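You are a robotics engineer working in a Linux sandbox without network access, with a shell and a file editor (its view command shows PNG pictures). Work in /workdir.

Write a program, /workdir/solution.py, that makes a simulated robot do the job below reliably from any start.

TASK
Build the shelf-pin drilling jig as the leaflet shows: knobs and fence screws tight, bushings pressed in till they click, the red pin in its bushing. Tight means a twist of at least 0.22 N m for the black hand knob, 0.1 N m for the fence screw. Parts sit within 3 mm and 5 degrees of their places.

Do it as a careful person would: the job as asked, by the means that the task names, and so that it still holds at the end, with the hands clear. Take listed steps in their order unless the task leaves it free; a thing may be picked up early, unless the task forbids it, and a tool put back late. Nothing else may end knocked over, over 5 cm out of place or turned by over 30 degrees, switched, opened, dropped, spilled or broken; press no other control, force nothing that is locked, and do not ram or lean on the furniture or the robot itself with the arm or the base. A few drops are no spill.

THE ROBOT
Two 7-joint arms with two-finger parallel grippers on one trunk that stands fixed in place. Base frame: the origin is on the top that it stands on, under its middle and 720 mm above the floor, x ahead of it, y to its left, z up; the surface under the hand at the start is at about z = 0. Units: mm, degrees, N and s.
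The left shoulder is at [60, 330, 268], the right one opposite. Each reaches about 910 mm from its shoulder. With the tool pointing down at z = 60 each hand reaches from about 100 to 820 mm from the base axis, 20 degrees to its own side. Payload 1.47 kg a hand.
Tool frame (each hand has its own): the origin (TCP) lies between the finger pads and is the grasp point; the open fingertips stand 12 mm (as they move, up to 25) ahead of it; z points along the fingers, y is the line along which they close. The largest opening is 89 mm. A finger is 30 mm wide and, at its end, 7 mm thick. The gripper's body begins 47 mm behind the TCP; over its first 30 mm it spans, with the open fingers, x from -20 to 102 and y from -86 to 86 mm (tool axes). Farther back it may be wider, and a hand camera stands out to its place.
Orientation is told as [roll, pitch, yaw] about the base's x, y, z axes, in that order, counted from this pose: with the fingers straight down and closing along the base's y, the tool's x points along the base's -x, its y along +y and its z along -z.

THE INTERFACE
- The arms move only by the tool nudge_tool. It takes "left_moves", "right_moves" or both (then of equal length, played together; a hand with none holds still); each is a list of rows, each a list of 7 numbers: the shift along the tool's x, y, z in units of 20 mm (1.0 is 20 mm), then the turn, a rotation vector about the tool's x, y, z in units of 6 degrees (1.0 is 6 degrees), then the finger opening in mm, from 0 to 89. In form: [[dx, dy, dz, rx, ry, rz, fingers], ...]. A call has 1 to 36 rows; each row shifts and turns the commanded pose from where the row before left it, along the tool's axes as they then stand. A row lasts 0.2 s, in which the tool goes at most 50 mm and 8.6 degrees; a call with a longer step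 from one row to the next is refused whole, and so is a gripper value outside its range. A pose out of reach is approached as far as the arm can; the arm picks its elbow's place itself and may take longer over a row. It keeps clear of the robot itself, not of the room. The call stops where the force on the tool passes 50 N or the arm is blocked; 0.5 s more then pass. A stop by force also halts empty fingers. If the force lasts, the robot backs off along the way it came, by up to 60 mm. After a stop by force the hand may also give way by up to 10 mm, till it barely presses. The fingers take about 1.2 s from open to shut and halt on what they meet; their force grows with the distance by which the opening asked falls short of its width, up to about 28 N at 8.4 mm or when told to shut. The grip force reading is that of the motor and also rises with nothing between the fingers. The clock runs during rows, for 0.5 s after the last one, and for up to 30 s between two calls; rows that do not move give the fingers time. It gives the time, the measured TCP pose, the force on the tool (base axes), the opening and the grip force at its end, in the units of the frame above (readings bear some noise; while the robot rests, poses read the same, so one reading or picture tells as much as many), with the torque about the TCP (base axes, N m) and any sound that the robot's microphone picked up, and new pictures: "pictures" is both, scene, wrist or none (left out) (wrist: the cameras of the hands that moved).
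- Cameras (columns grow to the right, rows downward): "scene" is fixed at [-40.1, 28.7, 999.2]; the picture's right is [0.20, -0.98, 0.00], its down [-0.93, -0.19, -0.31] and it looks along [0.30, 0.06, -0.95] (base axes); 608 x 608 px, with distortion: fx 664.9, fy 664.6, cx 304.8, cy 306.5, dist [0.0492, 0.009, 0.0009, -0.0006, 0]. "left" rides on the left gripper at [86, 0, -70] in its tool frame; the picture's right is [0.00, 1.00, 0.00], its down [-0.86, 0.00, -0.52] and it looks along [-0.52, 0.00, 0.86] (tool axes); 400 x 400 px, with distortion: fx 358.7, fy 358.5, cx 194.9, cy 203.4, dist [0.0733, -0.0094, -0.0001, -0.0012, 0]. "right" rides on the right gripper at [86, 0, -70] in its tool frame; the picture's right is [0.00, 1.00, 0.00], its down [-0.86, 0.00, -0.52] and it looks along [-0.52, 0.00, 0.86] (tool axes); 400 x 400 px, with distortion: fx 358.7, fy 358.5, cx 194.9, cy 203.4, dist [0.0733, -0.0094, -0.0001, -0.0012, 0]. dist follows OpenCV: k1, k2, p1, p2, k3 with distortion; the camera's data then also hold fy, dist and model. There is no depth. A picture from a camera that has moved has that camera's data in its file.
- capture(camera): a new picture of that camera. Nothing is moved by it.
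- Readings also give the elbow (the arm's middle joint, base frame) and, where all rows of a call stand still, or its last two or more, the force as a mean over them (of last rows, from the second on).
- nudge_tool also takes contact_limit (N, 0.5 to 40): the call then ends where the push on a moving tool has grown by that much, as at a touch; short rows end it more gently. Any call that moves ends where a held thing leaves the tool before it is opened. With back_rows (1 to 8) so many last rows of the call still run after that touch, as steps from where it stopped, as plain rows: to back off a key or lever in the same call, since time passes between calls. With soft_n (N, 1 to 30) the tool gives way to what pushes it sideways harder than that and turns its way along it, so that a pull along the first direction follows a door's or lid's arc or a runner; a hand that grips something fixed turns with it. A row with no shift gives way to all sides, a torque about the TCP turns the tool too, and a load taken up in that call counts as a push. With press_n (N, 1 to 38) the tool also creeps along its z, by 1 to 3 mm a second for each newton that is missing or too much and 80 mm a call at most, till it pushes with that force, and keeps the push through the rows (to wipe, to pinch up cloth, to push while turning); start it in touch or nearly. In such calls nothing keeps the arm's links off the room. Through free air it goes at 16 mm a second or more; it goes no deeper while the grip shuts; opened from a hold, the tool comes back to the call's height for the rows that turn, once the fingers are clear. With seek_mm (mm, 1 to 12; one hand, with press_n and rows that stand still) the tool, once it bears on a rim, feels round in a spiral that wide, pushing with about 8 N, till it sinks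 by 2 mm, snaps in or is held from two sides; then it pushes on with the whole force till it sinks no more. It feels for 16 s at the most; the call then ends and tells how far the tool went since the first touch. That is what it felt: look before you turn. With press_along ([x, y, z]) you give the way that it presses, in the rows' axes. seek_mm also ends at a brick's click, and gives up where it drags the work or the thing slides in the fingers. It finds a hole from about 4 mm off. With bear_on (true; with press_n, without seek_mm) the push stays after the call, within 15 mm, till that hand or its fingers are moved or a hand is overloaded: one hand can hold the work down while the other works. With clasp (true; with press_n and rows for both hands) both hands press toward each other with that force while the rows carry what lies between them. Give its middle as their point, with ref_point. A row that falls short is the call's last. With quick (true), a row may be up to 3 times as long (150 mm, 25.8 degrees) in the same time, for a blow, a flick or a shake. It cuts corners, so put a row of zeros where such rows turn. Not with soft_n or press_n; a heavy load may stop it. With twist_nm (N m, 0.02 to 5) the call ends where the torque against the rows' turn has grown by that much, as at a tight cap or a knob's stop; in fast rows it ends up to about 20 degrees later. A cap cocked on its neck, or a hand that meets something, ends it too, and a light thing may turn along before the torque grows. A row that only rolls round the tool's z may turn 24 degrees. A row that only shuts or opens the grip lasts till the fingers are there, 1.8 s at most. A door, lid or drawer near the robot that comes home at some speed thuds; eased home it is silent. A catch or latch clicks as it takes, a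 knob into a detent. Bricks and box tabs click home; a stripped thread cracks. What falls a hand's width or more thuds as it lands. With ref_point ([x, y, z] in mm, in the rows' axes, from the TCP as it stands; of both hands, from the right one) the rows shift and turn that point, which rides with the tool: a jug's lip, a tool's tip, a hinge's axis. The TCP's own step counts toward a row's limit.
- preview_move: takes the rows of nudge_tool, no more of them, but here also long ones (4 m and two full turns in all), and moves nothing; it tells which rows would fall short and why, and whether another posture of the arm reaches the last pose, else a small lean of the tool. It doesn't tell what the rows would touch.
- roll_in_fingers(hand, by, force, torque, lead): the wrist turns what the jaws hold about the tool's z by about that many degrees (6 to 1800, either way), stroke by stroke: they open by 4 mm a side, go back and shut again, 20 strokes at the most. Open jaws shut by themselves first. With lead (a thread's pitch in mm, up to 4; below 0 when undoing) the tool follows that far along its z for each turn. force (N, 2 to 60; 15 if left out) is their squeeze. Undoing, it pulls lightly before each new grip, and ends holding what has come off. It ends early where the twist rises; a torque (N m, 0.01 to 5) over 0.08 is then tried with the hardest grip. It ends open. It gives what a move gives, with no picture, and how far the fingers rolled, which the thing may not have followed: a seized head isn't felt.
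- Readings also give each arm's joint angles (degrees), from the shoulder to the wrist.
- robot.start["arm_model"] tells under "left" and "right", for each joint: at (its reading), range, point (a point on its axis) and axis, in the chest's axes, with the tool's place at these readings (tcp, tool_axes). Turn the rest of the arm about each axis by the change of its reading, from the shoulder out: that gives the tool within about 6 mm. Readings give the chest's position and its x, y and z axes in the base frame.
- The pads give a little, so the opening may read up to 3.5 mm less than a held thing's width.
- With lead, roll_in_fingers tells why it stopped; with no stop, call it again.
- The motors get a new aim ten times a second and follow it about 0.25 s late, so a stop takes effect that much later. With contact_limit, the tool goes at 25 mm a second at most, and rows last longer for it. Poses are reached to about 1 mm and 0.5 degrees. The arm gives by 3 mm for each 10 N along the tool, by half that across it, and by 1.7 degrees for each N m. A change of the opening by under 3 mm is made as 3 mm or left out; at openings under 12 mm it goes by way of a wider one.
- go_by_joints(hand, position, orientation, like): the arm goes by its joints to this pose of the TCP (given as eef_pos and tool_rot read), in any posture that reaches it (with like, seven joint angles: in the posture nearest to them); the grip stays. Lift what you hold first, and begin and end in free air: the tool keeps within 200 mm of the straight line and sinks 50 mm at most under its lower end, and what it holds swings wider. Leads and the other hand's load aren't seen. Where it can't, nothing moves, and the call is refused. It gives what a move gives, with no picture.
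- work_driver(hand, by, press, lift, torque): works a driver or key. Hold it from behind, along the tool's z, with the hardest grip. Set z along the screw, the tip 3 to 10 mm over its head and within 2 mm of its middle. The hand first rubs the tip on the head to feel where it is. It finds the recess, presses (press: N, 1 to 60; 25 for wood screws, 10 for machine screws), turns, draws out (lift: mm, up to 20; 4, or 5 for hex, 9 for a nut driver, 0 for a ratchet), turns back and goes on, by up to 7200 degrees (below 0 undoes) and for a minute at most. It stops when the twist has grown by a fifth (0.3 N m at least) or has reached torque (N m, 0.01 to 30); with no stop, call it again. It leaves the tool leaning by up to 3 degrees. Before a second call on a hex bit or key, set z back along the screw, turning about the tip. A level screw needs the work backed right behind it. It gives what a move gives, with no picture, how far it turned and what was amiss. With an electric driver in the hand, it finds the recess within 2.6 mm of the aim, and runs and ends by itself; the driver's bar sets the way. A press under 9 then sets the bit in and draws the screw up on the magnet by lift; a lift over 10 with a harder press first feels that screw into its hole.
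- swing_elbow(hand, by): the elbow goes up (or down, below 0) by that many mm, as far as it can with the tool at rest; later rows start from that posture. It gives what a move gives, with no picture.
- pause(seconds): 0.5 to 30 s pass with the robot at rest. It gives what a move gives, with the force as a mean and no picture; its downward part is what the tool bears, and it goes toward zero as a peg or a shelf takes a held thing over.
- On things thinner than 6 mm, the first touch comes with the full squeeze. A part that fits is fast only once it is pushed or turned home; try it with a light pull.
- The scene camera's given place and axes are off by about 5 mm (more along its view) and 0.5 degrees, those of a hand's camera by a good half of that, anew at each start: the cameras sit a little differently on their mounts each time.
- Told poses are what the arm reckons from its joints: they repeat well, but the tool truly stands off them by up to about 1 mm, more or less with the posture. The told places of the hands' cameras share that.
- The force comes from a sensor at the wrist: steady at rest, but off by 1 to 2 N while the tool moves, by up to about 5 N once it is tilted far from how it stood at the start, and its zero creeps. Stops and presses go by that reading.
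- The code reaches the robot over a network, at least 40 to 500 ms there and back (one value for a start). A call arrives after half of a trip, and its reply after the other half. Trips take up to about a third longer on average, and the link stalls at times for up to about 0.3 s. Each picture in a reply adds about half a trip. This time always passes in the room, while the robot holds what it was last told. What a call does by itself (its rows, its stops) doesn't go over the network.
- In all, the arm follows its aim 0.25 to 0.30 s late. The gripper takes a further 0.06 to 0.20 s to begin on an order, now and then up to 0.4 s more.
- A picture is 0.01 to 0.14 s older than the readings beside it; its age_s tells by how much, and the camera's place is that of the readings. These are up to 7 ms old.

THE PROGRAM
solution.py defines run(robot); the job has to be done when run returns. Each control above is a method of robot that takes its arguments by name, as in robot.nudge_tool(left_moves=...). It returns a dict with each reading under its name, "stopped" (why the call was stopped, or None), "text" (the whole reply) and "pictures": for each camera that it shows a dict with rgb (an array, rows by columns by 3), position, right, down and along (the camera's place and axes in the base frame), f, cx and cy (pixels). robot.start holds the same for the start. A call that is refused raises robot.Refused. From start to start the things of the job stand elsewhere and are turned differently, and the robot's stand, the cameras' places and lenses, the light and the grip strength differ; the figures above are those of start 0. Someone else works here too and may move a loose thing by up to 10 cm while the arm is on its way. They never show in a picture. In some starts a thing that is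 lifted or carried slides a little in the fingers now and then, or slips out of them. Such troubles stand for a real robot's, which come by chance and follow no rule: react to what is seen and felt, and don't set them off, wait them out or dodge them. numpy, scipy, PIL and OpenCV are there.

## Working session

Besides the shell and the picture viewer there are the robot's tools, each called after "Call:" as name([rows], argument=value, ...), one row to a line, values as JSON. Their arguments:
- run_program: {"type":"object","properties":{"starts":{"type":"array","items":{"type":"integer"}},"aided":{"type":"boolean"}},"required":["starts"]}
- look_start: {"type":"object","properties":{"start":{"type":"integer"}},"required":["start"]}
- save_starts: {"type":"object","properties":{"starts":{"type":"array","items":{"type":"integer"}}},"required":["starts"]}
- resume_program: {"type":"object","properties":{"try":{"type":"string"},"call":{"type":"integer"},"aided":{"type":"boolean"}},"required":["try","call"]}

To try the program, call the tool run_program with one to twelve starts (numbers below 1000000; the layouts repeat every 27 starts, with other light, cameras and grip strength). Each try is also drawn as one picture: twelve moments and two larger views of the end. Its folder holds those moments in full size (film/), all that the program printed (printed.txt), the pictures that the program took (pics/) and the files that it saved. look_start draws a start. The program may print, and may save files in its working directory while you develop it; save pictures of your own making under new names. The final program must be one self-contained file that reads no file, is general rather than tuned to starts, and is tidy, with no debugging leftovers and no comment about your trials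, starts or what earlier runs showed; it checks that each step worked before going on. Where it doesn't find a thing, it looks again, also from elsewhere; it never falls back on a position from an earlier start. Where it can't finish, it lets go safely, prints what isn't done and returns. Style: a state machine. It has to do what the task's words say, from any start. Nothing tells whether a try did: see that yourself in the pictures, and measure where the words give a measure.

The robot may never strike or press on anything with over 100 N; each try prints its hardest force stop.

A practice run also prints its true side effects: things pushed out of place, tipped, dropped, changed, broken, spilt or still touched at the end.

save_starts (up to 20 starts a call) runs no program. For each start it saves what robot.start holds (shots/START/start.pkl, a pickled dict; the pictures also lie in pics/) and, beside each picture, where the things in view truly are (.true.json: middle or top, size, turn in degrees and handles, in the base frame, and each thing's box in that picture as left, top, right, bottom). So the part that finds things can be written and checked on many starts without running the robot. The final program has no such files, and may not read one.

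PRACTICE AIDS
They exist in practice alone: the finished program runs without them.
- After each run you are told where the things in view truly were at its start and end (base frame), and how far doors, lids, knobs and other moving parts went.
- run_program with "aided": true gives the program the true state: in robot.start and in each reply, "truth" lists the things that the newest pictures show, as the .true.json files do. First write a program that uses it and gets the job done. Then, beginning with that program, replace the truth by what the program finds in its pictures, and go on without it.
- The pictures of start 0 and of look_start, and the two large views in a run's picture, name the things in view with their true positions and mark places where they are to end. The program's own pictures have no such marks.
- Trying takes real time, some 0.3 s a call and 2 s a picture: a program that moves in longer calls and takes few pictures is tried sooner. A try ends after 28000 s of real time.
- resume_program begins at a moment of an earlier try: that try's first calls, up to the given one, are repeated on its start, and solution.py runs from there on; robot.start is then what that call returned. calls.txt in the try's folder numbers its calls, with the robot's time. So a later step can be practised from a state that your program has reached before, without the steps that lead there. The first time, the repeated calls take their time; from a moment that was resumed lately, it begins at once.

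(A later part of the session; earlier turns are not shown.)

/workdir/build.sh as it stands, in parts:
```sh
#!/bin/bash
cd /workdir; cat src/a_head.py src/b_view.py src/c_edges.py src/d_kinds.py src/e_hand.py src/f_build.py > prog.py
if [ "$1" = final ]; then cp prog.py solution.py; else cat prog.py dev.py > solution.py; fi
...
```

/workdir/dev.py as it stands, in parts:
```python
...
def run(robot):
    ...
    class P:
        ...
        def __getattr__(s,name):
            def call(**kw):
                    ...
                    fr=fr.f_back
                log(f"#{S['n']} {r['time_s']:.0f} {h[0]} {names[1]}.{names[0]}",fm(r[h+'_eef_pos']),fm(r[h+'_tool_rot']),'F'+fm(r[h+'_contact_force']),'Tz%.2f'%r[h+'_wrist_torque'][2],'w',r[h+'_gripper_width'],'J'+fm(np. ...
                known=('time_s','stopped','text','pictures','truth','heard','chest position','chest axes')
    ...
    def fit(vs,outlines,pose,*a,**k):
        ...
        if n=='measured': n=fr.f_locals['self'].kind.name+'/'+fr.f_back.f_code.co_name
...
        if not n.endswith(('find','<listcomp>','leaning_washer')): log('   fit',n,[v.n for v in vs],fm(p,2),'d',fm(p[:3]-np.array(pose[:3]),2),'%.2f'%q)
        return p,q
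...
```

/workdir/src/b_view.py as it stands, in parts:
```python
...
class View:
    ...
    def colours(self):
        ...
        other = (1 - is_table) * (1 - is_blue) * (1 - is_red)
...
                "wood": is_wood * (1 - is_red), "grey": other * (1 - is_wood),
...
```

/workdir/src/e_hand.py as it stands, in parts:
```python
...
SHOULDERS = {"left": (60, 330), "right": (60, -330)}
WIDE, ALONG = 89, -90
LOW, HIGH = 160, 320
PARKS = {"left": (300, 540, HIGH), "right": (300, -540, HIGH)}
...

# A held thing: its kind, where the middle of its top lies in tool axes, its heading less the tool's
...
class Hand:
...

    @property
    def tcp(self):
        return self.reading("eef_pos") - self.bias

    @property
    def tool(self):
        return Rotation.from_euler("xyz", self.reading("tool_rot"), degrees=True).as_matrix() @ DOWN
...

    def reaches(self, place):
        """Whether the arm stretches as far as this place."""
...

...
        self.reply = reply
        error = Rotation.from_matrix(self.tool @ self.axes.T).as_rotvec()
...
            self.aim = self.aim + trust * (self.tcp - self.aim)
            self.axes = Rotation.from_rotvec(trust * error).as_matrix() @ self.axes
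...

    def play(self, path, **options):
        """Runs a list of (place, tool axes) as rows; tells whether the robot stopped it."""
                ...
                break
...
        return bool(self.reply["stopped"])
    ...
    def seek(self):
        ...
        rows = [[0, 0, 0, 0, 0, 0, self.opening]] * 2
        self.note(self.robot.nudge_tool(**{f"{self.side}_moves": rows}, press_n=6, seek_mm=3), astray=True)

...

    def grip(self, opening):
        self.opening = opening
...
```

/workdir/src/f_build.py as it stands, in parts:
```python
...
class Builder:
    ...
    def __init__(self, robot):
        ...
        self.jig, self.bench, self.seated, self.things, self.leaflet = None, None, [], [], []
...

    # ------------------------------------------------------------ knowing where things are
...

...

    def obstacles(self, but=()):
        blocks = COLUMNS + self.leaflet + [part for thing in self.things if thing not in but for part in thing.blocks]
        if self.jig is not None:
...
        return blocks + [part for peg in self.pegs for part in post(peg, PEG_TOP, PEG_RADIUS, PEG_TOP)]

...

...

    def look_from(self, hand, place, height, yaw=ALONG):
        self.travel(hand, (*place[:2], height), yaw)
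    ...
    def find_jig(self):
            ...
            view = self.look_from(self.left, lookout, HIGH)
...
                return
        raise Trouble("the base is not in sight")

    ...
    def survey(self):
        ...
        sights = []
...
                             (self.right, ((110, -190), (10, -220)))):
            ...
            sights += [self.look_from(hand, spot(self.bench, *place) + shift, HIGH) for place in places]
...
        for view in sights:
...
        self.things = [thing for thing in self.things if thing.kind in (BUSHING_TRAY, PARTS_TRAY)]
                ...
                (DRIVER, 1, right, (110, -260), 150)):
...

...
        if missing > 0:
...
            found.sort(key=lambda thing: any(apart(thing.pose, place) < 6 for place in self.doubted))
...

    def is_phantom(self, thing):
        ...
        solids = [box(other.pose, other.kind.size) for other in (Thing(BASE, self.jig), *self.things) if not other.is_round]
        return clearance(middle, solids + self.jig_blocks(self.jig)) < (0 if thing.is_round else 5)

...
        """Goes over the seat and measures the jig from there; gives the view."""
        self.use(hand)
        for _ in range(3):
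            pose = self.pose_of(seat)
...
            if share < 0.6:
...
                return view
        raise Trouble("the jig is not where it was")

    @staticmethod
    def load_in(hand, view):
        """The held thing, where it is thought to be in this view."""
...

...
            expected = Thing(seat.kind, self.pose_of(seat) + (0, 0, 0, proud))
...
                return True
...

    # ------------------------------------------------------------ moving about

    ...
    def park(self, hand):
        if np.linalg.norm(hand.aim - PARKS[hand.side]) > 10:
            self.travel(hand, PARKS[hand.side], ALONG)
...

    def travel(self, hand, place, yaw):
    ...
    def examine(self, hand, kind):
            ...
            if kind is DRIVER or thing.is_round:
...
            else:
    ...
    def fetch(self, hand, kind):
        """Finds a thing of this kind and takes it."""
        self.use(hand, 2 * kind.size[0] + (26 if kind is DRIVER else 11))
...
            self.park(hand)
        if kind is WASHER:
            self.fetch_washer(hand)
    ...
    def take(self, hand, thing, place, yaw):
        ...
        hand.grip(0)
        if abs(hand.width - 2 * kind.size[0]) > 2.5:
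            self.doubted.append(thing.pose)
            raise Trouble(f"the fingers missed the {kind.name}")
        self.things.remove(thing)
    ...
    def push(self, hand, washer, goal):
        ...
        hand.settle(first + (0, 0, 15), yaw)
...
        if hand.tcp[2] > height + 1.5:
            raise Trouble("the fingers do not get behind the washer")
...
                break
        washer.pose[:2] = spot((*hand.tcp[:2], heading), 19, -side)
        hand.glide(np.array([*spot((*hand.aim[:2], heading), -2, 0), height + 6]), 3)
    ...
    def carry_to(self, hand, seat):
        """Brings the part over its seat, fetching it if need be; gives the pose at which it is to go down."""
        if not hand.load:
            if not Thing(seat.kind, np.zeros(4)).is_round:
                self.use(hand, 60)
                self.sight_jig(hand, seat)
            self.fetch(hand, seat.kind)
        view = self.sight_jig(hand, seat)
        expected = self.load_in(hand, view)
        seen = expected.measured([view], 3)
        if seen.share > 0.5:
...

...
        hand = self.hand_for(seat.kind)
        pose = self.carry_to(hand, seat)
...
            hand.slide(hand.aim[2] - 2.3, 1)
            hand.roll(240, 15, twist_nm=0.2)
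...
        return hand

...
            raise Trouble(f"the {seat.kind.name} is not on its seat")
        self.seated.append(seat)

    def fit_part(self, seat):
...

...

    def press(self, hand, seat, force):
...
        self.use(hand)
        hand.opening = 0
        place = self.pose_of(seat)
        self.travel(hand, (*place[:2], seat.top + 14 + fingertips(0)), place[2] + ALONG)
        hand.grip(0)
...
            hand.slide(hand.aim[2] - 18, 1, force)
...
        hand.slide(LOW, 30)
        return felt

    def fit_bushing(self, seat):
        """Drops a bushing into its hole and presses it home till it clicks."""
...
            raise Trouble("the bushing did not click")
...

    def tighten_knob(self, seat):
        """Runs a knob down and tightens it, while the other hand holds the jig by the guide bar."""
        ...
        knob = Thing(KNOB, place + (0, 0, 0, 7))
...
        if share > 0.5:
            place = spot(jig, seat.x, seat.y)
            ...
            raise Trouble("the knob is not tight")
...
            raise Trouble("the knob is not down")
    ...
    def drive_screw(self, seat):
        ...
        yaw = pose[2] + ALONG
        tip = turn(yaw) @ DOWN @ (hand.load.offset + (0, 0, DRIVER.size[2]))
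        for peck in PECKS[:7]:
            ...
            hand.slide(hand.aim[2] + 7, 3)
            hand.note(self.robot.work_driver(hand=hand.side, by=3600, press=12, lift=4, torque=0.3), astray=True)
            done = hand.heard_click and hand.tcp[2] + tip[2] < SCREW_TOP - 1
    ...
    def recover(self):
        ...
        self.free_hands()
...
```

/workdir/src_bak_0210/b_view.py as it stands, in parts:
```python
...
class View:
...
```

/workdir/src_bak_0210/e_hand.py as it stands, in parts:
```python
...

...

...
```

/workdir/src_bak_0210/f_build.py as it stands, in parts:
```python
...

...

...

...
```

```bash
cd /workdir; cp -r src src_bak_0210; cat > e1.py <<'EOF'
from ed import sub
sub('b_view.py',[('''return {"table": is_table, "blue": is_blue, "red": is_red, "other": other,''',
 '''return {"table": is_table, "not table": 1 - is_table, "blue": is_blue, "red": is_red, "other": other,''')])
sub('e_hand.py',[
('''WIDE, ALONG = 89, -90
LOW, HIGH = 160, 320
''','''WIDE, ALONG = 89, -90
LOW, HIGH = 160, 320
PARKS = {"left": (300, 540, HIGH), "right": (300, -540, HIGH)}
PARKED_JOINTS = {"left": [-41, -30, 0, 122, 0, 88, 49], "right": [-41, -30, 0, 122, 0, 88, -131]}
'''),
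('''    def reaches(self, place):''','''    @property
    def is_awry(self):
        """Whether the elbow has wandered far to one side."""
        return abs(self.reading("joint angles")[[2, 4]]).max() > 30

    def reaches(self, place):'''),
(('    def note(self, reply, lost=False):','    def play('),'''    def note(self, reply, astray=False):
        """Takes in a reply, draws the pose that is thought commanded towards the measured one, and checks the load."""
        self.reply = reply
        error = Rotation.from_matrix(self.tool @ self.axes.T).as_rotvec()
        astray = astray or np.linalg.norm(self.tcp - self.aim) > 3 or np.degrees(np.linalg.norm(error)) > 4
        if astray or np.linalg.norm(self.reading("contact_force")) < 2.5:
            trust = 1 if astray else 0.5
            self.aim = self.aim + trust * (self.tcp - self.aim)
            self.axes = Rotation.from_rotvec(trust * error).as_matrix() @ self.axes
        if self.load and self.width < 2 * self.load.kind.size[0] - 4:
            name, self.load = self.load.kind.name, None
            raise Trouble(f"the {name} has slipped from the fingers")

'''),
('self.note(self.reply, lost=bool(self.reply["stopped"]))','self.note(self.reply, astray=bool(self.reply["stopped"]))'),
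('press_n=6, seek_mm=3), lost=True)','press_n=6, seek_mm=3), astray=True)'),
('''    def grip(self, opening):''','''    def straighten(self):
        """Brings the parked arm back into its usual posture."""
        place = [float(value) for value in PARKS[self.side] + self.bias]
        self.note(self.robot.go_by_joints(hand=self.side, position=place, orientation=[0, 0, ALONG],
                                          like=PARKED_JOINTS[self.side]), astray=True)

    def grip(self, opening):'''),
])
sub('f_build.py',[
('''PARKS = {"left": (300, 540, HIGH), "right": (300, -540, HIGH)}
''',''),
('''        self.doubted, self.surveys, self.stand, self.troubles = [], 0, None, []
''','''        self.doubted, self.surveys, self.unchecked, self.stand, self.troubles = [], 0, None, None, []
'''),
(('    def jig_blocks(self):','    def look_from('),'''    def jig_blocks(self, jig):
        """The studs and the seated parts of a jig with this pose."""
        parts = [Thing(seat.kind, (*spot(jig, seat.x, seat.y), jig[2], seat.top)) for seat in self.seated]
        studs = [post(spot(jig, BAR_X, y), STUD_TOP, 4, STUD_TOP - BASE_TOP) for y in STUD_YS]
        return [block for blocks in studs + [part.blocks for part in parts] for block in blocks]

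    def obstacles(self, but=()):
        blocks = COLUMNS + self.leaflet + [part for thing in self.things if thing not in but for part in thing.blocks]
        if self.jig is not None:
            blocks += Thing(BASE, self.jig).blocks + self.jig_blocks(self.jig)
        return blocks + [part for peg in self.pegs for part in post(peg, PEG_TOP, PEG_RADIUS, PEG_TOP)]

    def fit_jig(self, view, jig, reach, blocks=()):
        """The pose of the jig, measured by its base and the parts on it, and the share of their edges that shows."""
        parts = [outline._replace(points=outline.points + (seat.x, seat.y, seat.top - BASE_TOP))
                 for seat in self.seated if seat.kind in (BAR, BUSHING, FENCE) for outline in seat.kind.outlines]
        return fit([view], BASE_CLOSE_UP + parts, jig, reach, [*self.jig_blocks(jig), *blocks], (1, 1, 1, 0))

    def spot_jig(self, view, centre, half):
        """The pose of the jig, if this view shows it anywhere round this place."""
        if BAR_SEAT not in self.seated:
            return next((base.pose for base in find(BASE, [view], centre, half) if base.score > 0.4), None)
        guesses = find_board(BASE.size, "not table", [view], centre, half, BASE_TOP)[:3]
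        fits = [self.fit_jig(view, (*spot(guess, x, y), *guess[2:]), 6)
                for guess, _ in guesses for x in (-8, 0, 8) for y in range(-30, 31, 10)]
        return next((pose for pose, share in sorted(fits, key=lambda pair: -pair[1]) if share > 0.55), None)

'''),
('''            bases = find(BASE, [view], lookout, (170, 260))
            if bases and bases[0].score > 0.4:
                self.jig = bases[0].pose
                self.bench = self.jig if self.bench is None else self.bench
                self.things = self.things or find(BAR, [view], spot(self.jig, 130, 0), 130, least=0.3)[:1]
                return
''','''            jig = self.spot_jig(view, lookout, (170, 260))
            if jig is not None:
                self.jig, self.bench = jig, jig if self.bench is None else self.bench
                self.things = self.things or find(BAR, [view], spot(jig, 130, 0), 130, least=0.3)[:1]
                return
'''),
('''        for hand, places in ((self.left, ((30, 340), (130, 340), (130, 130), (60, 130))),''',
 '''        for hand, places in ((self.left, ((30, 340), (80, 420), (130, 340), (130, 130), (60, 130))),'''),
('''        left, middle, right = sights[:2], sights[2:4], sights[4:]
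        self.leaflet = self.leaflet or find_leaflet(sights[:4], spot(self.bench, 250, 0), (100, 160))
''','''        left, middle, right = sights[:3], sights[3:5], sights[5:]
        self.leaflet = self.leaflet or find_leaflet(left + middle, spot(self.bench, 250, 0), (100, 160))
'''),
('view.blocks += self.leaflet + self.jig_blocks()','view.blocks += self.leaflet + self.jig_blocks(self.jig)'),
('''            missing = count - sum(known.kind is kind for known in self.things + self.seated)
            if missing > 0:
                found = find(kind, views, spot(self.bench, *centre), half, self.pegs, 0.4)
                found.sort(key=lambda thing: any(apart(thing.pose, place) < 6 for place in self.doubted))
                self.things += [thing for thing in found if not self.is_phantom(thing)][:missing]
''','''            self.add_things(kind, count, views, spot(self.bench, *centre), half)
            self.add_things(kind, count, sights, spot(self.bench, 50, 0), (220, 450))

    def add_things(self, kind, count, views, centre, half):
        """Notes things of this kind that the views show round this place, till all of them are known."""
        known = [thing for thing in self.things if thing.kind.size == kind.size]
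        missing = count - len(known) - sum(seat.kind is kind for seat in (*self.seated, self.unchecked) if seat)
        if missing > 0:
            found = [thing for thing in find(kind, views, centre, half, self.pegs, 0.4)
                     if not self.is_phantom(thing) and all(apart(thing.pose, other.pose) > 10 for other in known)]
            found.sort(key=lambda thing: any(apart(thing.pose, place) < 6 for place in self.doubted))
            self.things += found[:missing]
'''),
('clearance(middle, solids + self.jig_blocks())','clearance(middle, solids + self.jig_blocks(self.jig))'),
(('    def sight_jig(','    @staticmethod\n    def load_in'),'''    def sight_jig(self, hand, seat, height=LOW):
        """Goes over the seat and measures the jig from there; gives the view."""
        self.use(hand)
        for _ in range(3):
            pose = self.pose_of(seat)
            view = self.look_from(hand, pose, height, pose[2] + ALONG)
            jig, share = self.fit_jig(view, self.jig, 5, self.load_in(hand, view).blocks if hand.load else [])
            if share < 0.6:
                jig = self.spot_jig(self.look_from(hand, spot(self.jig, 0, 60), HIGH), self.jig[:2], 130)
            self.jig = self.jig if jig is None else jig
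            if share >= 0.6 and apart(self.pose_of(seat), pose) < 4:
                return view
        raise Trouble("the jig is not where it was")

'''),
(('    def confirm(','    # ------------------------------------------------------------ moving about'),'''    def is_seen_on(self, hand, seat, proud):
        """Looks, from two heights if need be, whether the part is on its seat or stands this proud of it."""
        for height in (LOW, LOW + 40):
            view = self.sight_jig(hand, seat, height)
            expected = Thing(seat.kind, self.pose_of(seat) + (0, 0, 0, proud))
            seen = expected.measured([view], 2, self.jig_blocks(self.jig))
            if seen.share > 0.4 and apart(seen.pose, expected.pose) < 2:
                return True
        return False

'''),
('''            self.travel(hand, PARKS[hand.side], ALONG)
''','''            self.travel(hand, PARKS[hand.side], ALONG)
            if hand.is_awry:
                hand.straighten()
'''),
('found = find(kind, views, thing.pose[:2], 15, self.pegs, 0.55)','found = find(kind, views, thing.pose[:2], 15, self.pegs, 0.4 if kind is WASHER else 0.55)'),
('''        self.use(hand, 2 * kind.size[0] + (26 if kind is DRIVER else 11))
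        if kind is WASHER:''','''        self.use(hand, 2 * kind.size[0] + (26 if kind is DRIVER else 11))
        if hand.is_awry:
            self.park(hand)
        if kind is WASHER:'''),
('''        if abs(hand.width - 2 * kind.size[0]) > 2.5:
            raise Trouble(f"the fingers missed the {kind.name}")''','''        if abs(hand.width - 2 * kind.size[0]) > 2.5:
            self.doubted.append(thing.pose)
            raise Trouble(f"the fingers missed the {kind.name}")'''),
(('''        self.check_load(hand)

    @staticmethod
    def check_load''','    @staticmethod\n    def let_go'),'\n'),
('''        hand.slide(height - 3, 1, 2)
''','''        hand.slide(height - 2, 1, 2)
'''),
('''        hand.glide(hand.aim + (*(last - hand.tcp)[:2], -0.4), 2, 8)
''','''        for rise in (-0.4, 1, 1, 1):
            hand.slide(hand.aim[2] + rise, 1)
            if not hand.glide(hand.aim + (*(last - hand.tcp)[:2], 0), 2, 8):
                break
'''),
('''        view = self.sight_jig(hand, seat)
        self.check_load(hand)
''','''        view = self.sight_jig(hand, seat)
'''),
(('    def fit_part(self, seat):','    def press('),'''    def set_on(self, seat):
        """Sets a part on its seat, unless that is done and only the check is due; gives the hand that is there."""
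        if seat is self.unchecked:
            return self.left
        hand = self.hand_for(seat.kind)
        pose = self.carry_to(hand, seat)
        self.insert(hand, pose + (0, 0, 0, 7.5 * (seat.kind is KNOB)), seat.rim)
        if seat.kind is KNOB:
            hand.slide(hand.aim[2] - 2.3, 1)
            hand.roll(240, 15, twist_nm=0.2)
        self.unchecked = seat
        self.let_go(hand, 0 if seat.kind in (BUSHING, SCREW) else LOW)
        return hand

    def confirm(self, seat, is_there):
        self.unchecked = None
        if not is_there:
            raise Trouble(f"the {seat.kind.name} is not on its seat")
        self.seated.append(seat)

    def fit_part(self, seat):
        """Sets a part on its seat and sees that it is there. A knob is only started on its thread."""
        self.confirm(seat, self.is_seen_on(self.set_on(seat), seat, 6.5 * (seat.kind is KNOB)))

    def set_screw(self, seat):
        """Drops a screw into its hole and feels that it stands there."""
        self.confirm(seat, abs(self.press(self.set_on(seat), seat, 0)[0] - seat.top) < 2.5)

'''),
(('    def press(','    def tighten_knob('),'''    def press(self, hand, seat, force):
        """Touches a part with the shut fingers, and presses on it; gives its height and whether it clicked."""
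        self.use(hand)
        hand.opening = 0
        place = self.pose_of(seat)
        self.travel(hand, (*place[:2], seat.top + 14 + fingertips(0)), place[2] + ALONG)
        hand.grip(0)
        if hand.slide(seat.top - 5 + fingertips(0), 1, 3) and force:
            hand.slide(hand.aim[2] - 18, 1, force)
        felt = hand.tcp[2] - fingertips(0), hand.heard_click
        hand.slide(LOW, 30)
        return felt

    def fit_bushing(self, seat):
        """Drops a bushing into its hole and presses it home till it clicks."""
        height, clicked = self.press(self.set_on(seat), seat, 36)
        if height > seat.top + 0.6 and not clicked:
            raise Trouble("the bushing did not click")
        self.confirm(seat, height > seat.top - 3)

'''),
('''        jig, share = fit([view], BASE_CLOSE_UP, self.jig, 4, self.jig_blocks() + knob.blocks, (1, 1, 1, 0))
''','''        jig, share = self.fit_jig(view, self.jig, 4, knob.blocks)
'''),
('''        height = self.press(hand, seat, 0)
        hand.slide(LOW, 30)
        if abs(height - KNOB_TOP) > 1.5:''','''        if abs(self.press(hand, seat, 0)[0] - KNOB_TOP) > 1.5:'''),
(('''        self.check_load(hand)
        pose = self.pose_of(seat)
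        yaw = pose[2] + ALONG''','        tip = turn(yaw) @ DOWN @ (hand.load.offset + (0, 0, DRIVER'),'''        if not hand.load:
            self.take_driver()
        self.sight_jig(hand, seat, HIGH - 20)
        pose = self.pose_of(seat)
        yaw = pose[2] + ALONG
'''),
('lift=4, torque=0.3), lost=True)','lift=4, torque=0.3), astray=True)'),
('''        self.check_load(hand)
        self.travel(hand, (*self.stand[:2]''','''        if not hand.load:
            raise Trouble("the driver is not in the hand")
        self.travel(hand, (*self.stand[:2]'''),
('''        self.free_hands()
        if not (self.left.load or self.right.load):
''','''        self.free_hands()
        if not (self.right.load and self.right.load.kind is DRIVER):
            self.clear_hands()
        if not (self.left.load or self.right.load):
'''),
('("start knob", self.start_knob, KNOB_SEATS)','("start knob", self.fit_part, KNOB_SEATS)'),
('("set screw", self.fit_part, SCREW_SEATS)','("set screw", self.set_screw, SCREW_SEATS)'),
])
s=open('dev.py').read()
s=s.replace("""'w',r[h+'_gripper_width'],""","""'w',r[h+'_gripper_width'],'J'+fm(np.array(r[h+'_joint angles'])[[0,2,4]],0),""")
s=s.replace("if not n.endswith(('find','<listcomp>','leaning_washer')):","if n=='fit_jig': n=fr.f_back.f_code.co_name\n        if not n.endswith(('find','<listcomp>','leaning_washer')):")
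open('dev.py','w').write(s)
EOF
python e1.py && ./build.sh; cat t12.py | head -40; ls runs | tail -8
```

```text
import pickle,json,glob,sys,cv2,numpy as np
from prog import *
import camlib
def load(run,n):
    M=[m for m in pickle.load(open(f'runs/{run}/views.pkl','rb')) if m['n']==n][0]
    f=sorted([f for f in glob.glob(f'runs/{run}/pics/*.png') if '/000_' not in f],key=lambda f:int(f.split('/')[-1].split('_')[0]))[n-1]
    pic=camlib.load(f)
    v=View(pic,M['cor'],M['tcp'],M['tool'],[Block(*b) for b in M['blocks']]); v.n=n; v.meta=M
    return v
if __name__=='__main__':
    ims=[]
    for run,n in (('022_start40',34),('022_start40',33),('022_start31',46)):
        v=load(run,n)
        ys,zs=np.meshgrid(np.arange(-50,50,0.2),np.arange(-25,32,0.2))
        P=v.tcp+np.stack([0*ys+15,ys,zs],-1)@v.tool.T
        im=(np.clip(v.sample(v.rgb,P),0,1)**0.55*255).astype(np.uint8).copy()
        for y in range(-50,50,10): cv2.line(im,((y+50)*5,0),((y+50)*5,8),(255,255,0),1); cv2.putText(im,str(y),((y+50)*5,18),0,0.35,(255,255,0))
        for z in range(-20,32,10): cv2.line(im,(0,(z+25)*5),(500,(z+25)*5),(255,0,0),1); cv2.putText(im,str(z),(2,(z+25)*5-2),0,0.35,(255,255,0))
        ims.append(im); print(v.meta['width'])
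    cv2.imwrite('m1.png',np.hstack(ims)[...,::-1])
028_start40
029_start31
030_start31
031_start56
031_start62
031_start70
031_start77
032_start56
```

```bash
cd /workdir; cat > t20.py <<'EOF'
import sys,pickle,time,numpy as np
from prog import *
import t12
class R: start={f'{s}_{k}':v for s in('left','right') for k,v in dict(eef_pos=[0,0,0],tool_rot=[0,0,0],gripper_width=80).items()}
b=Builder(R)
order=[('fit spacer',SPACER_SEATS),('fit guide bar',[BAR_SEAT]),('fit washer',WASHER_SEATS),('start knob',KNOB_SEATS),('tighten knob',[None,None]),('press in bushing',BUSHING_SEATS),('fit pin',[PIN_SEAT]),('fit fence',[FENCE_SEAT]),('set screw',SCREW_SEATS),('drive screw',[None,None])]
seq=[(f'{n} {i}',s) for n,S in order for i,s in enumerate(S,1)]
def seated(state):
    out=[]
    for n,s in seq:
        if n==state: return out
        if s: out.append(s)
    return out
for run in sys.argv[1:]:
    M={m['n']:m for m in pickle.load(open(f'runs/{run}/views.pkl','rb'))}
    last=None
    for line in open(f'runs/{run}/trace.txt'):
        if line.startswith('   fit sight_jig') or line.startswith('   fit drive_screw') or line.startswith('   fit tighten'):
            n=int(line.split('[')[1].split(']')[0]); pose=np.array(line.split('[')[2].split(']')[0].split(),float); q=float(line.split()[-1])
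            v=t12.load(run,n); b.seated=seated(M[n]['state'])
            if BAR_SEAT not in b.seated: continue
            blocks=[]
            if M[n]['load']:
                name,off,skew=M[n]['load']; kind=[k for k in (SPACER,BAR,WASHER,LEANING_WASHER,KNOB,BUSHING,PIN,FENCE,SCREW,DRIVER) if k.name==name][0]
                b.left.load=Load(kind,off,skew,None,None); blocks=b.load_in(b.left,v).blocks
            if q>0.6 or last is None: last=pose
            p,s=b.fit_jig(v,last,5,blocks)
            print(run[-2:],n,M[n]['state'],'old %.2f new %.2f'%(q,s),np.round(p-last,2)[:3])
        if line.startswith('   find base'):
            n=int(line.split('[')[1].split(']')[0]); b.seated=seated(M[n]['state']) if M[n]['state'] not in('find the jig',) else []
            if BAR_SEAT in b.seated:
                v=t12.load(run,n); t=time.time(); p=b.spot_jig(v,last[:2]+(20,-30),130); print('   spot',n,p if p is None else np.round(p-last,1), p is None or round(b.fit_jig(v,p,3)[1],2),'%.1fs'%(time.time()-t))
EOF
python t20.py 031_start62 031_start77 031_start56 | awk '{printf "%s | ", $0; if(NR%2==0) print ""}'
```

```text
62 35 fit washer 1 old 0.99 new 0.94 [-0.04 -0.04  0.02] | 62 36 fit washer 1 old 1.00 new 0.97 [-0.07 -0.09  0.06] | 
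   spot 39 [ 1.7  0.2 -0.1  0. ] 0.87 4.9s |    spot 40 [ 1.3  0.  -0.1  0. ] 0.92 3.4s | 
   spot 49 [ 1.5  0.4 -0.1  0. ] 0.92 5.1s | 62 64 fit washer 2 old 0.99 new 0.96 [ 0.05 -0.15  0.02] | 
62 65 fit washer 2 old 0.99 new 0.97 [ 0.04 -0.26  0.04] | 62 68 start knob 1 old 0.99 new 0.97 [-0.11 -0.03  0.05] | 
62 69 start knob 1 old 0.99 new 0.89 [-0.18 -0.06  0.08] | 62 72 start knob 2 old 0.99 new 0.98 [0.02 0.   0.02] | 
62 73 start knob 2 old 0.99 new 0.94 [ 0.06 -0.21  0.03] | 62 74 tighten knob 1 old 0.99 new 0.99 [-0.09 -0.28  0.08] | 
62 75 tighten knob 1 old 0.93 new 0.94 [-0.05 -0.12  0.09] | 62 76 tighten knob 2 old 0.90 new 0.86 [-0.09 -0.89  0.2 ] | 
62 77 tighten knob 2 old 0.86 new 0.89 [-0.18 -0.11  0.18] | 62 80 press in bushing 1 old 1.00 new 0.87 [-0.45 -0.71  0.2 ] | 
62 83 press in bushing 2 old 0.97 new 0.89 [-0.45 -0.93  0.22] | 62 86 press in bushing 3 old 0.99 new 0.91 [-0.33 -0.91  0.22] | 
62 89 press in bushing 4 old 0.99 new 0.84 [-0.28 -0.61  0.24] | 62 92 press in bushing 5 old 1.00 new 0.85 [-0.25 -0.06  0.1 ] | 
62 95 press in bushing 6 old 0.83 new 0.75 [-0.19 -1.09  0.03] | 62 98 fit pin 1 old 0.94 new 0.84 [-0.3  -0.22 -0.01] | 
62 99 fit pin 1 old 0.95 new 0.82 [-0.2  -0.17  0.05] | 62 100 fit fence 1 old 0.95 new 0.83 [-0.33 -0.38  0.08] | 
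62 103 fit fence 1 old 1.00 new 0.91 [-0.25 -0.37  0.2 ] | 62 104 fit fence 1 old 0.63 new 0.72 [-0.51 -0.76 -0.02] | 
62 107 set screw 1 old 0.95 new 0.79 [-0.52 -0.3  -0.13] | 62 108 set screw 1 old 1.00 new 0.77 [-0.57 -0.07 -0.  ] | 
62 111 set screw 2 old 0.54 new 0.74 [-1.82 -0.86  0.11] |    spot 112 [-0.7  0.3  0.1  0. ] 0.78 9.4s | 
62 113 set screw 2 old 0.39 new 0.76 [-1.47 -0.74  0.16] |    spot 114 [-0.8 -0.1  0.1  0. ] 0.83 9.4s | 
62 115 set screw 2 old 0.41 new 0.76 [-1.91 -0.92  0.16] |    spot 116 [-1.  -0.   0.1  0. ] 0.86 6.3s | 
62 117 set screw 2 old 0.49 new 0.81 [-2.26 -0.81  0.25] |    spot 118 [-1. -0. -0.  0.] 0.91 9.1s | 
62 119 set screw 2 old 1.00 new 0.81 [-0.62 -0.8   0.2 ] | 62 120 set screw 2 old 1.00 new 0.74 [-0.65 -0.31  0.25] | 
   spot 121 [ 0.7  0.8 -0.1  0. ] 0.77 9.8s |    spot 130 [ 0.7  0.8 -0.1  0. ] 0.76 10.1s | 
   spot 137 [ 0.6  1.  -0.1  0. ] 0.81 6.8s | 77 39 fit washer 1 old 1.00 new 0.89 [-0.27 -0.34  0.12] | 
77 40 fit washer 1 old 1.00 new 0.88 [-0.29 -0.21  0.11] |    spot 65 [ 0.2  3.4 -0.6  0. ] 0.89 3.7s | 
77 96 fit washer 2 old 1.00 new 0.94 [-0.02 -0.45 -0.08] | 77 97 fit washer 2 old 0.99 new 0.84 [-0.05 -0.75 -0.13] | 
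77 98 fit washer 2 old 1.00 new 0.88 [ 0.11 -0.85 -0.06] |    spot 101 [-0.8  2.6 -0.4  0. ] 0.9 4.0s | 
77 110 start knob 1 old 0.89 new 0.75 [-1.11 -0.4   0.42] | 77 111 start knob 1 old 0.93 new 0.70 [-0.87 -0.28  0.32] | 
   spot 112 [-1.1  1.9  0.1  0. ] 0.93 5.4s | 77 121 start knob 2 old 0.98 new 0.96 [-0.09 -0.15 -0.08] | 
77 122 start knob 2 old 0.92 new 0.91 [-0.01 -0.32 -0.06] | 77 123 tighten knob 1 old 0.99 new 0.94 [-0.13 -0.39  0.04] | 
77 124 tighten knob 1 old 0.85 new 0.74 [ 0.06 -0.13  0.01] | 77 125 tighten knob 2 old 0.86 new 0.85 [-0.11 -0.45  0.19] | 
77 126 tighten knob 2 old 0.98 new 0.95 [-0.13 -0.12  0.1 ] | 77 129 press in bushing 1 old 0.95 new 0.85 [-0.82 -0.83  0.38] | 
77 132 press in bushing 2 old 0.88 new 0.80 [-0.58 -0.67  0.36] | 77 135 press in bushing 3 old 0.84 new 0.76 [-0.57 -0.8   0.43] | 
77 138 press in bushing 4 old 0.89 new 0.78 [-0.42 -0.86  0.37] | 77 141 press in bushing 5 old 0.86 new 0.79 [-0.47 -0.7   0.21] | 
77 144 press in bushing 6 old 0.96 new 0.77 [-0.33 -0.02  0.03] | 77 147 fit pin 1 old 0.98 new 0.89 [-0.21 -0.31 -0.02] | 
77 148 fit pin 1 old 0.98 new 0.85 [-0.15 -0.37  0.07] | 77 149 fit fence 1 old 0.85 new 0.81 [-0.38 -0.71  0.18] | 
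77 152 fit fence 1 old 0.93 new 0.83 [-0.58 -0.96  0.55] | 77 153 fit fence 1 old 0.72 new 0.76 [-0.35 -0.72  0.13] | 
77 154 fit fence 1 old 0.70 new 0.72 [-0.38 -0.55  0.28] | 77 157 set screw 1 old 0.98 new 0.96 [-0.27 -0.16  0.09] | 
77 158 set screw 1 old 0.94 new 0.88 [-0.37 -0.1   0.04] | 77 161 set screw 2 old 0.97 new 0.93 [-0.42  0.02  0.17] | 
77 162 set screw 2 old 1.00 new 0.90 [-0.34 -0.21  0.17] | 77 166 drive screw 1 old 1.00 new 0.97 [-0.21 -0.38  0.08] | 
77 167 drive screw 2 old 1.00 new 0.98 [-0.31  0.01  0.11] | 56 35 fit washer 1 old 0.98 new 0.93 [ 0.25  0.09 -0.11] | 
56 36 fit washer 1 old 0.99 new 0.97 [ 0.14 -0.   -0.04] | 56 51 fit washer 2 old 1.00 new 0.97 [ 0.13  0.02 -0.01] | 
56 52 fit washer 2 old 0.95 new 0.95 [ 0.22  0.15 -0.01] | 56 55 start knob 1 old 0.99 new 0.98 [ 0.11  0.11 -0.07] | 
56 56 start knob 1 old 0.99 new 0.88 [ 0.08  0.1  -0.08] | 56 59 start knob 2 old 0.99 new 0.96 [ 0.08  0.11 -0.01] | 
56 60 start knob 2 old 0.99 new 0.95 [ 0.08 -0.07  0.01] | 56 61 tighten knob 1 old 0.99 new 0.96 [ 0.13  0.04 -0.07] | 
56 62 tighten knob 1 old 0.93 new 0.96 [-0.16  0.02  0.11] | 56 63 tighten knob 2 old 0.99 new 0.88 [-0.1  -0.6   0.22] | 
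56 64 tighten knob 2 old 0.94 new 0.94 [-0.1  -0.01  0.11] | 56 67 press in bushing 1 old 0.97 new 0.80 [-0.81 -0.33  0.34] | 
56 70 press in bushing 2 old 1.00 new 0.80 [-0.54 -0.44  0.28] | 56 73 press in bushing 3 old 1.00 new 0.81 [-0.46 -0.56  0.31] | 
56 76 press in bushing 4 old 0.97 new 0.73 [-0.54 -0.45  0.09] | 56 79 press in bushing 5 old 0.98 new 0.86 [-0.51 -0.24 -0.02] | 
56 82 press in bushing 6 old 0.99 new 0.85 [-0.54  0.01 -0.15] | 56 85 fit pin 1 old 0.94 new 0.86 [-0.42 -0.15 -0.09] | 
56 86 fit pin 1 old 0.98 new 0.83 [-0.34 -0.12 -0.01] | 56 87 fit fence 1 old 1.00 new 0.83 [-0.51 -0.    0.21] | 
56 90 fit fence 1 old 1.00 new 0.84 [-0.32 -0.29  0.03] |    spot 91 [ 0.6 -0.2  0.   0. ] 0.82 3.7s | 
56 98 fit fence 1 old 0.74 new 0.84 [-0.4   0.01  0.15] | 56 101 fit fence 1 old 0.94 new 0.80 [-0.4  -0.27  0.13] | 
56 102 fit fence 1 old 0.71 new 0.74 [-0.41 -0.05  0.2 ] | 56 105 set screw 1 old 0.93 new 0.87 [-0.21  0.03  0.06] | 
56 106 set screw 1 old 0.94 new 0.88 [-0.02 -0.01  0.11] | 56 107 set screw 1 old 0.92 new 0.88 [0.   0.   0.18] | 
56 108 set screw 1 old 0.98 new 0.89 [-0.45 -0.   -0.02] | 56 109 set screw 1 old 0.67 new 0.84 [-0.32 -0.05  0.01] | 
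```

```bash
cd /workdir; cat > e2.py <<'EOF'
from ed import sub
sub('f_build.py',[
('''        return fit([view], BASE_CLOSE_UP + parts, jig, reach, [*self.jig_blocks(jig), *blocks], (1, 1, 1, 0))
''','''        blocks = [*self.jig_blocks(jig), *blocks]
        whole, share = fit([view], BASE_CLOSE_UP + parts, jig, reach, blocks, (1, 1, 1, 0))
        base, own_share = fit([view], BASE_CLOSE_UP, whole, 2, blocks, (1, 1, 1, 0))
        return base if own_share > 0.7 and apart(base, whole) < 2 else whole, share
'''),
('''for guess, _ in guesses for x in (-8, 0, 8) for y in range(-30, 31, 10)]''','''for guess, _ in guesses for x in (-6, 6) for y in range(-30, 31, 10)]'''),
])
EOF
python e2.py; ./build.sh; python t20.py 031_start62 | grep 'screw\|spot' | awk '{printf "%s | ", $0; if(NR%2==0) print ""}'
```

```text
   spot 39 [ 2.   0.8 -0.2  0. ] 0.87 4.2s |    spot 40 [ 1.7  0.2 -0.3  0. ] 0.92 2.8s | 
   spot 49 [ 1.6  0.7 -0.2  0. ] 0.92 4.2s | 62 107 set screw 1 old 0.95 new 0.79 [-0.    0.02  0.  ] | 
62 108 set screw 1 old 1.00 new 0.77 [ 0. -0.  0.] | 62 111 set screw 2 old 0.54 new 0.74 [-1.82 -0.86  0.11] | 
   spot 112 [-0.4 -0.1 -0.   0. ] 0.8 7.4s | 62 113 set screw 2 old 0.39 new 0.76 [-1.47 -0.74  0.16] | 
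   spot 114 [-0.6 -1.2 -0.1  0. ] 0.82 7.5s | 62 115 set screw 2 old 0.41 new 0.76 [-1.91 -0.92  0.16] | 
   spot 116 [-0.7  0.1 -0.   0. ] 0.87 5.2s | 62 117 set screw 2 old 0.49 new 0.81 [-2.26 -0.81  0.25] | 
   spot 118 [-0.8 -0.1 -0.1  0. ] 0.91 7.1s | 62 119 set screw 2 old 1.00 new 0.81 [ 0.03 -0.78 -0.04] | 
62 120 set screw 2 old 1.00 new 0.74 [ 0.   -0.01  0.  ] |    spot 121 [ 1.2  1.2 -0.3  0. ] 0.79 7.2s | 
   spot 130 [ 1.3  1.  -0.3  0. ] 0.78 7.4s |    spot 137 [ 1.2  1.  -0.2  0. ] 0.83 5.4s | 
```

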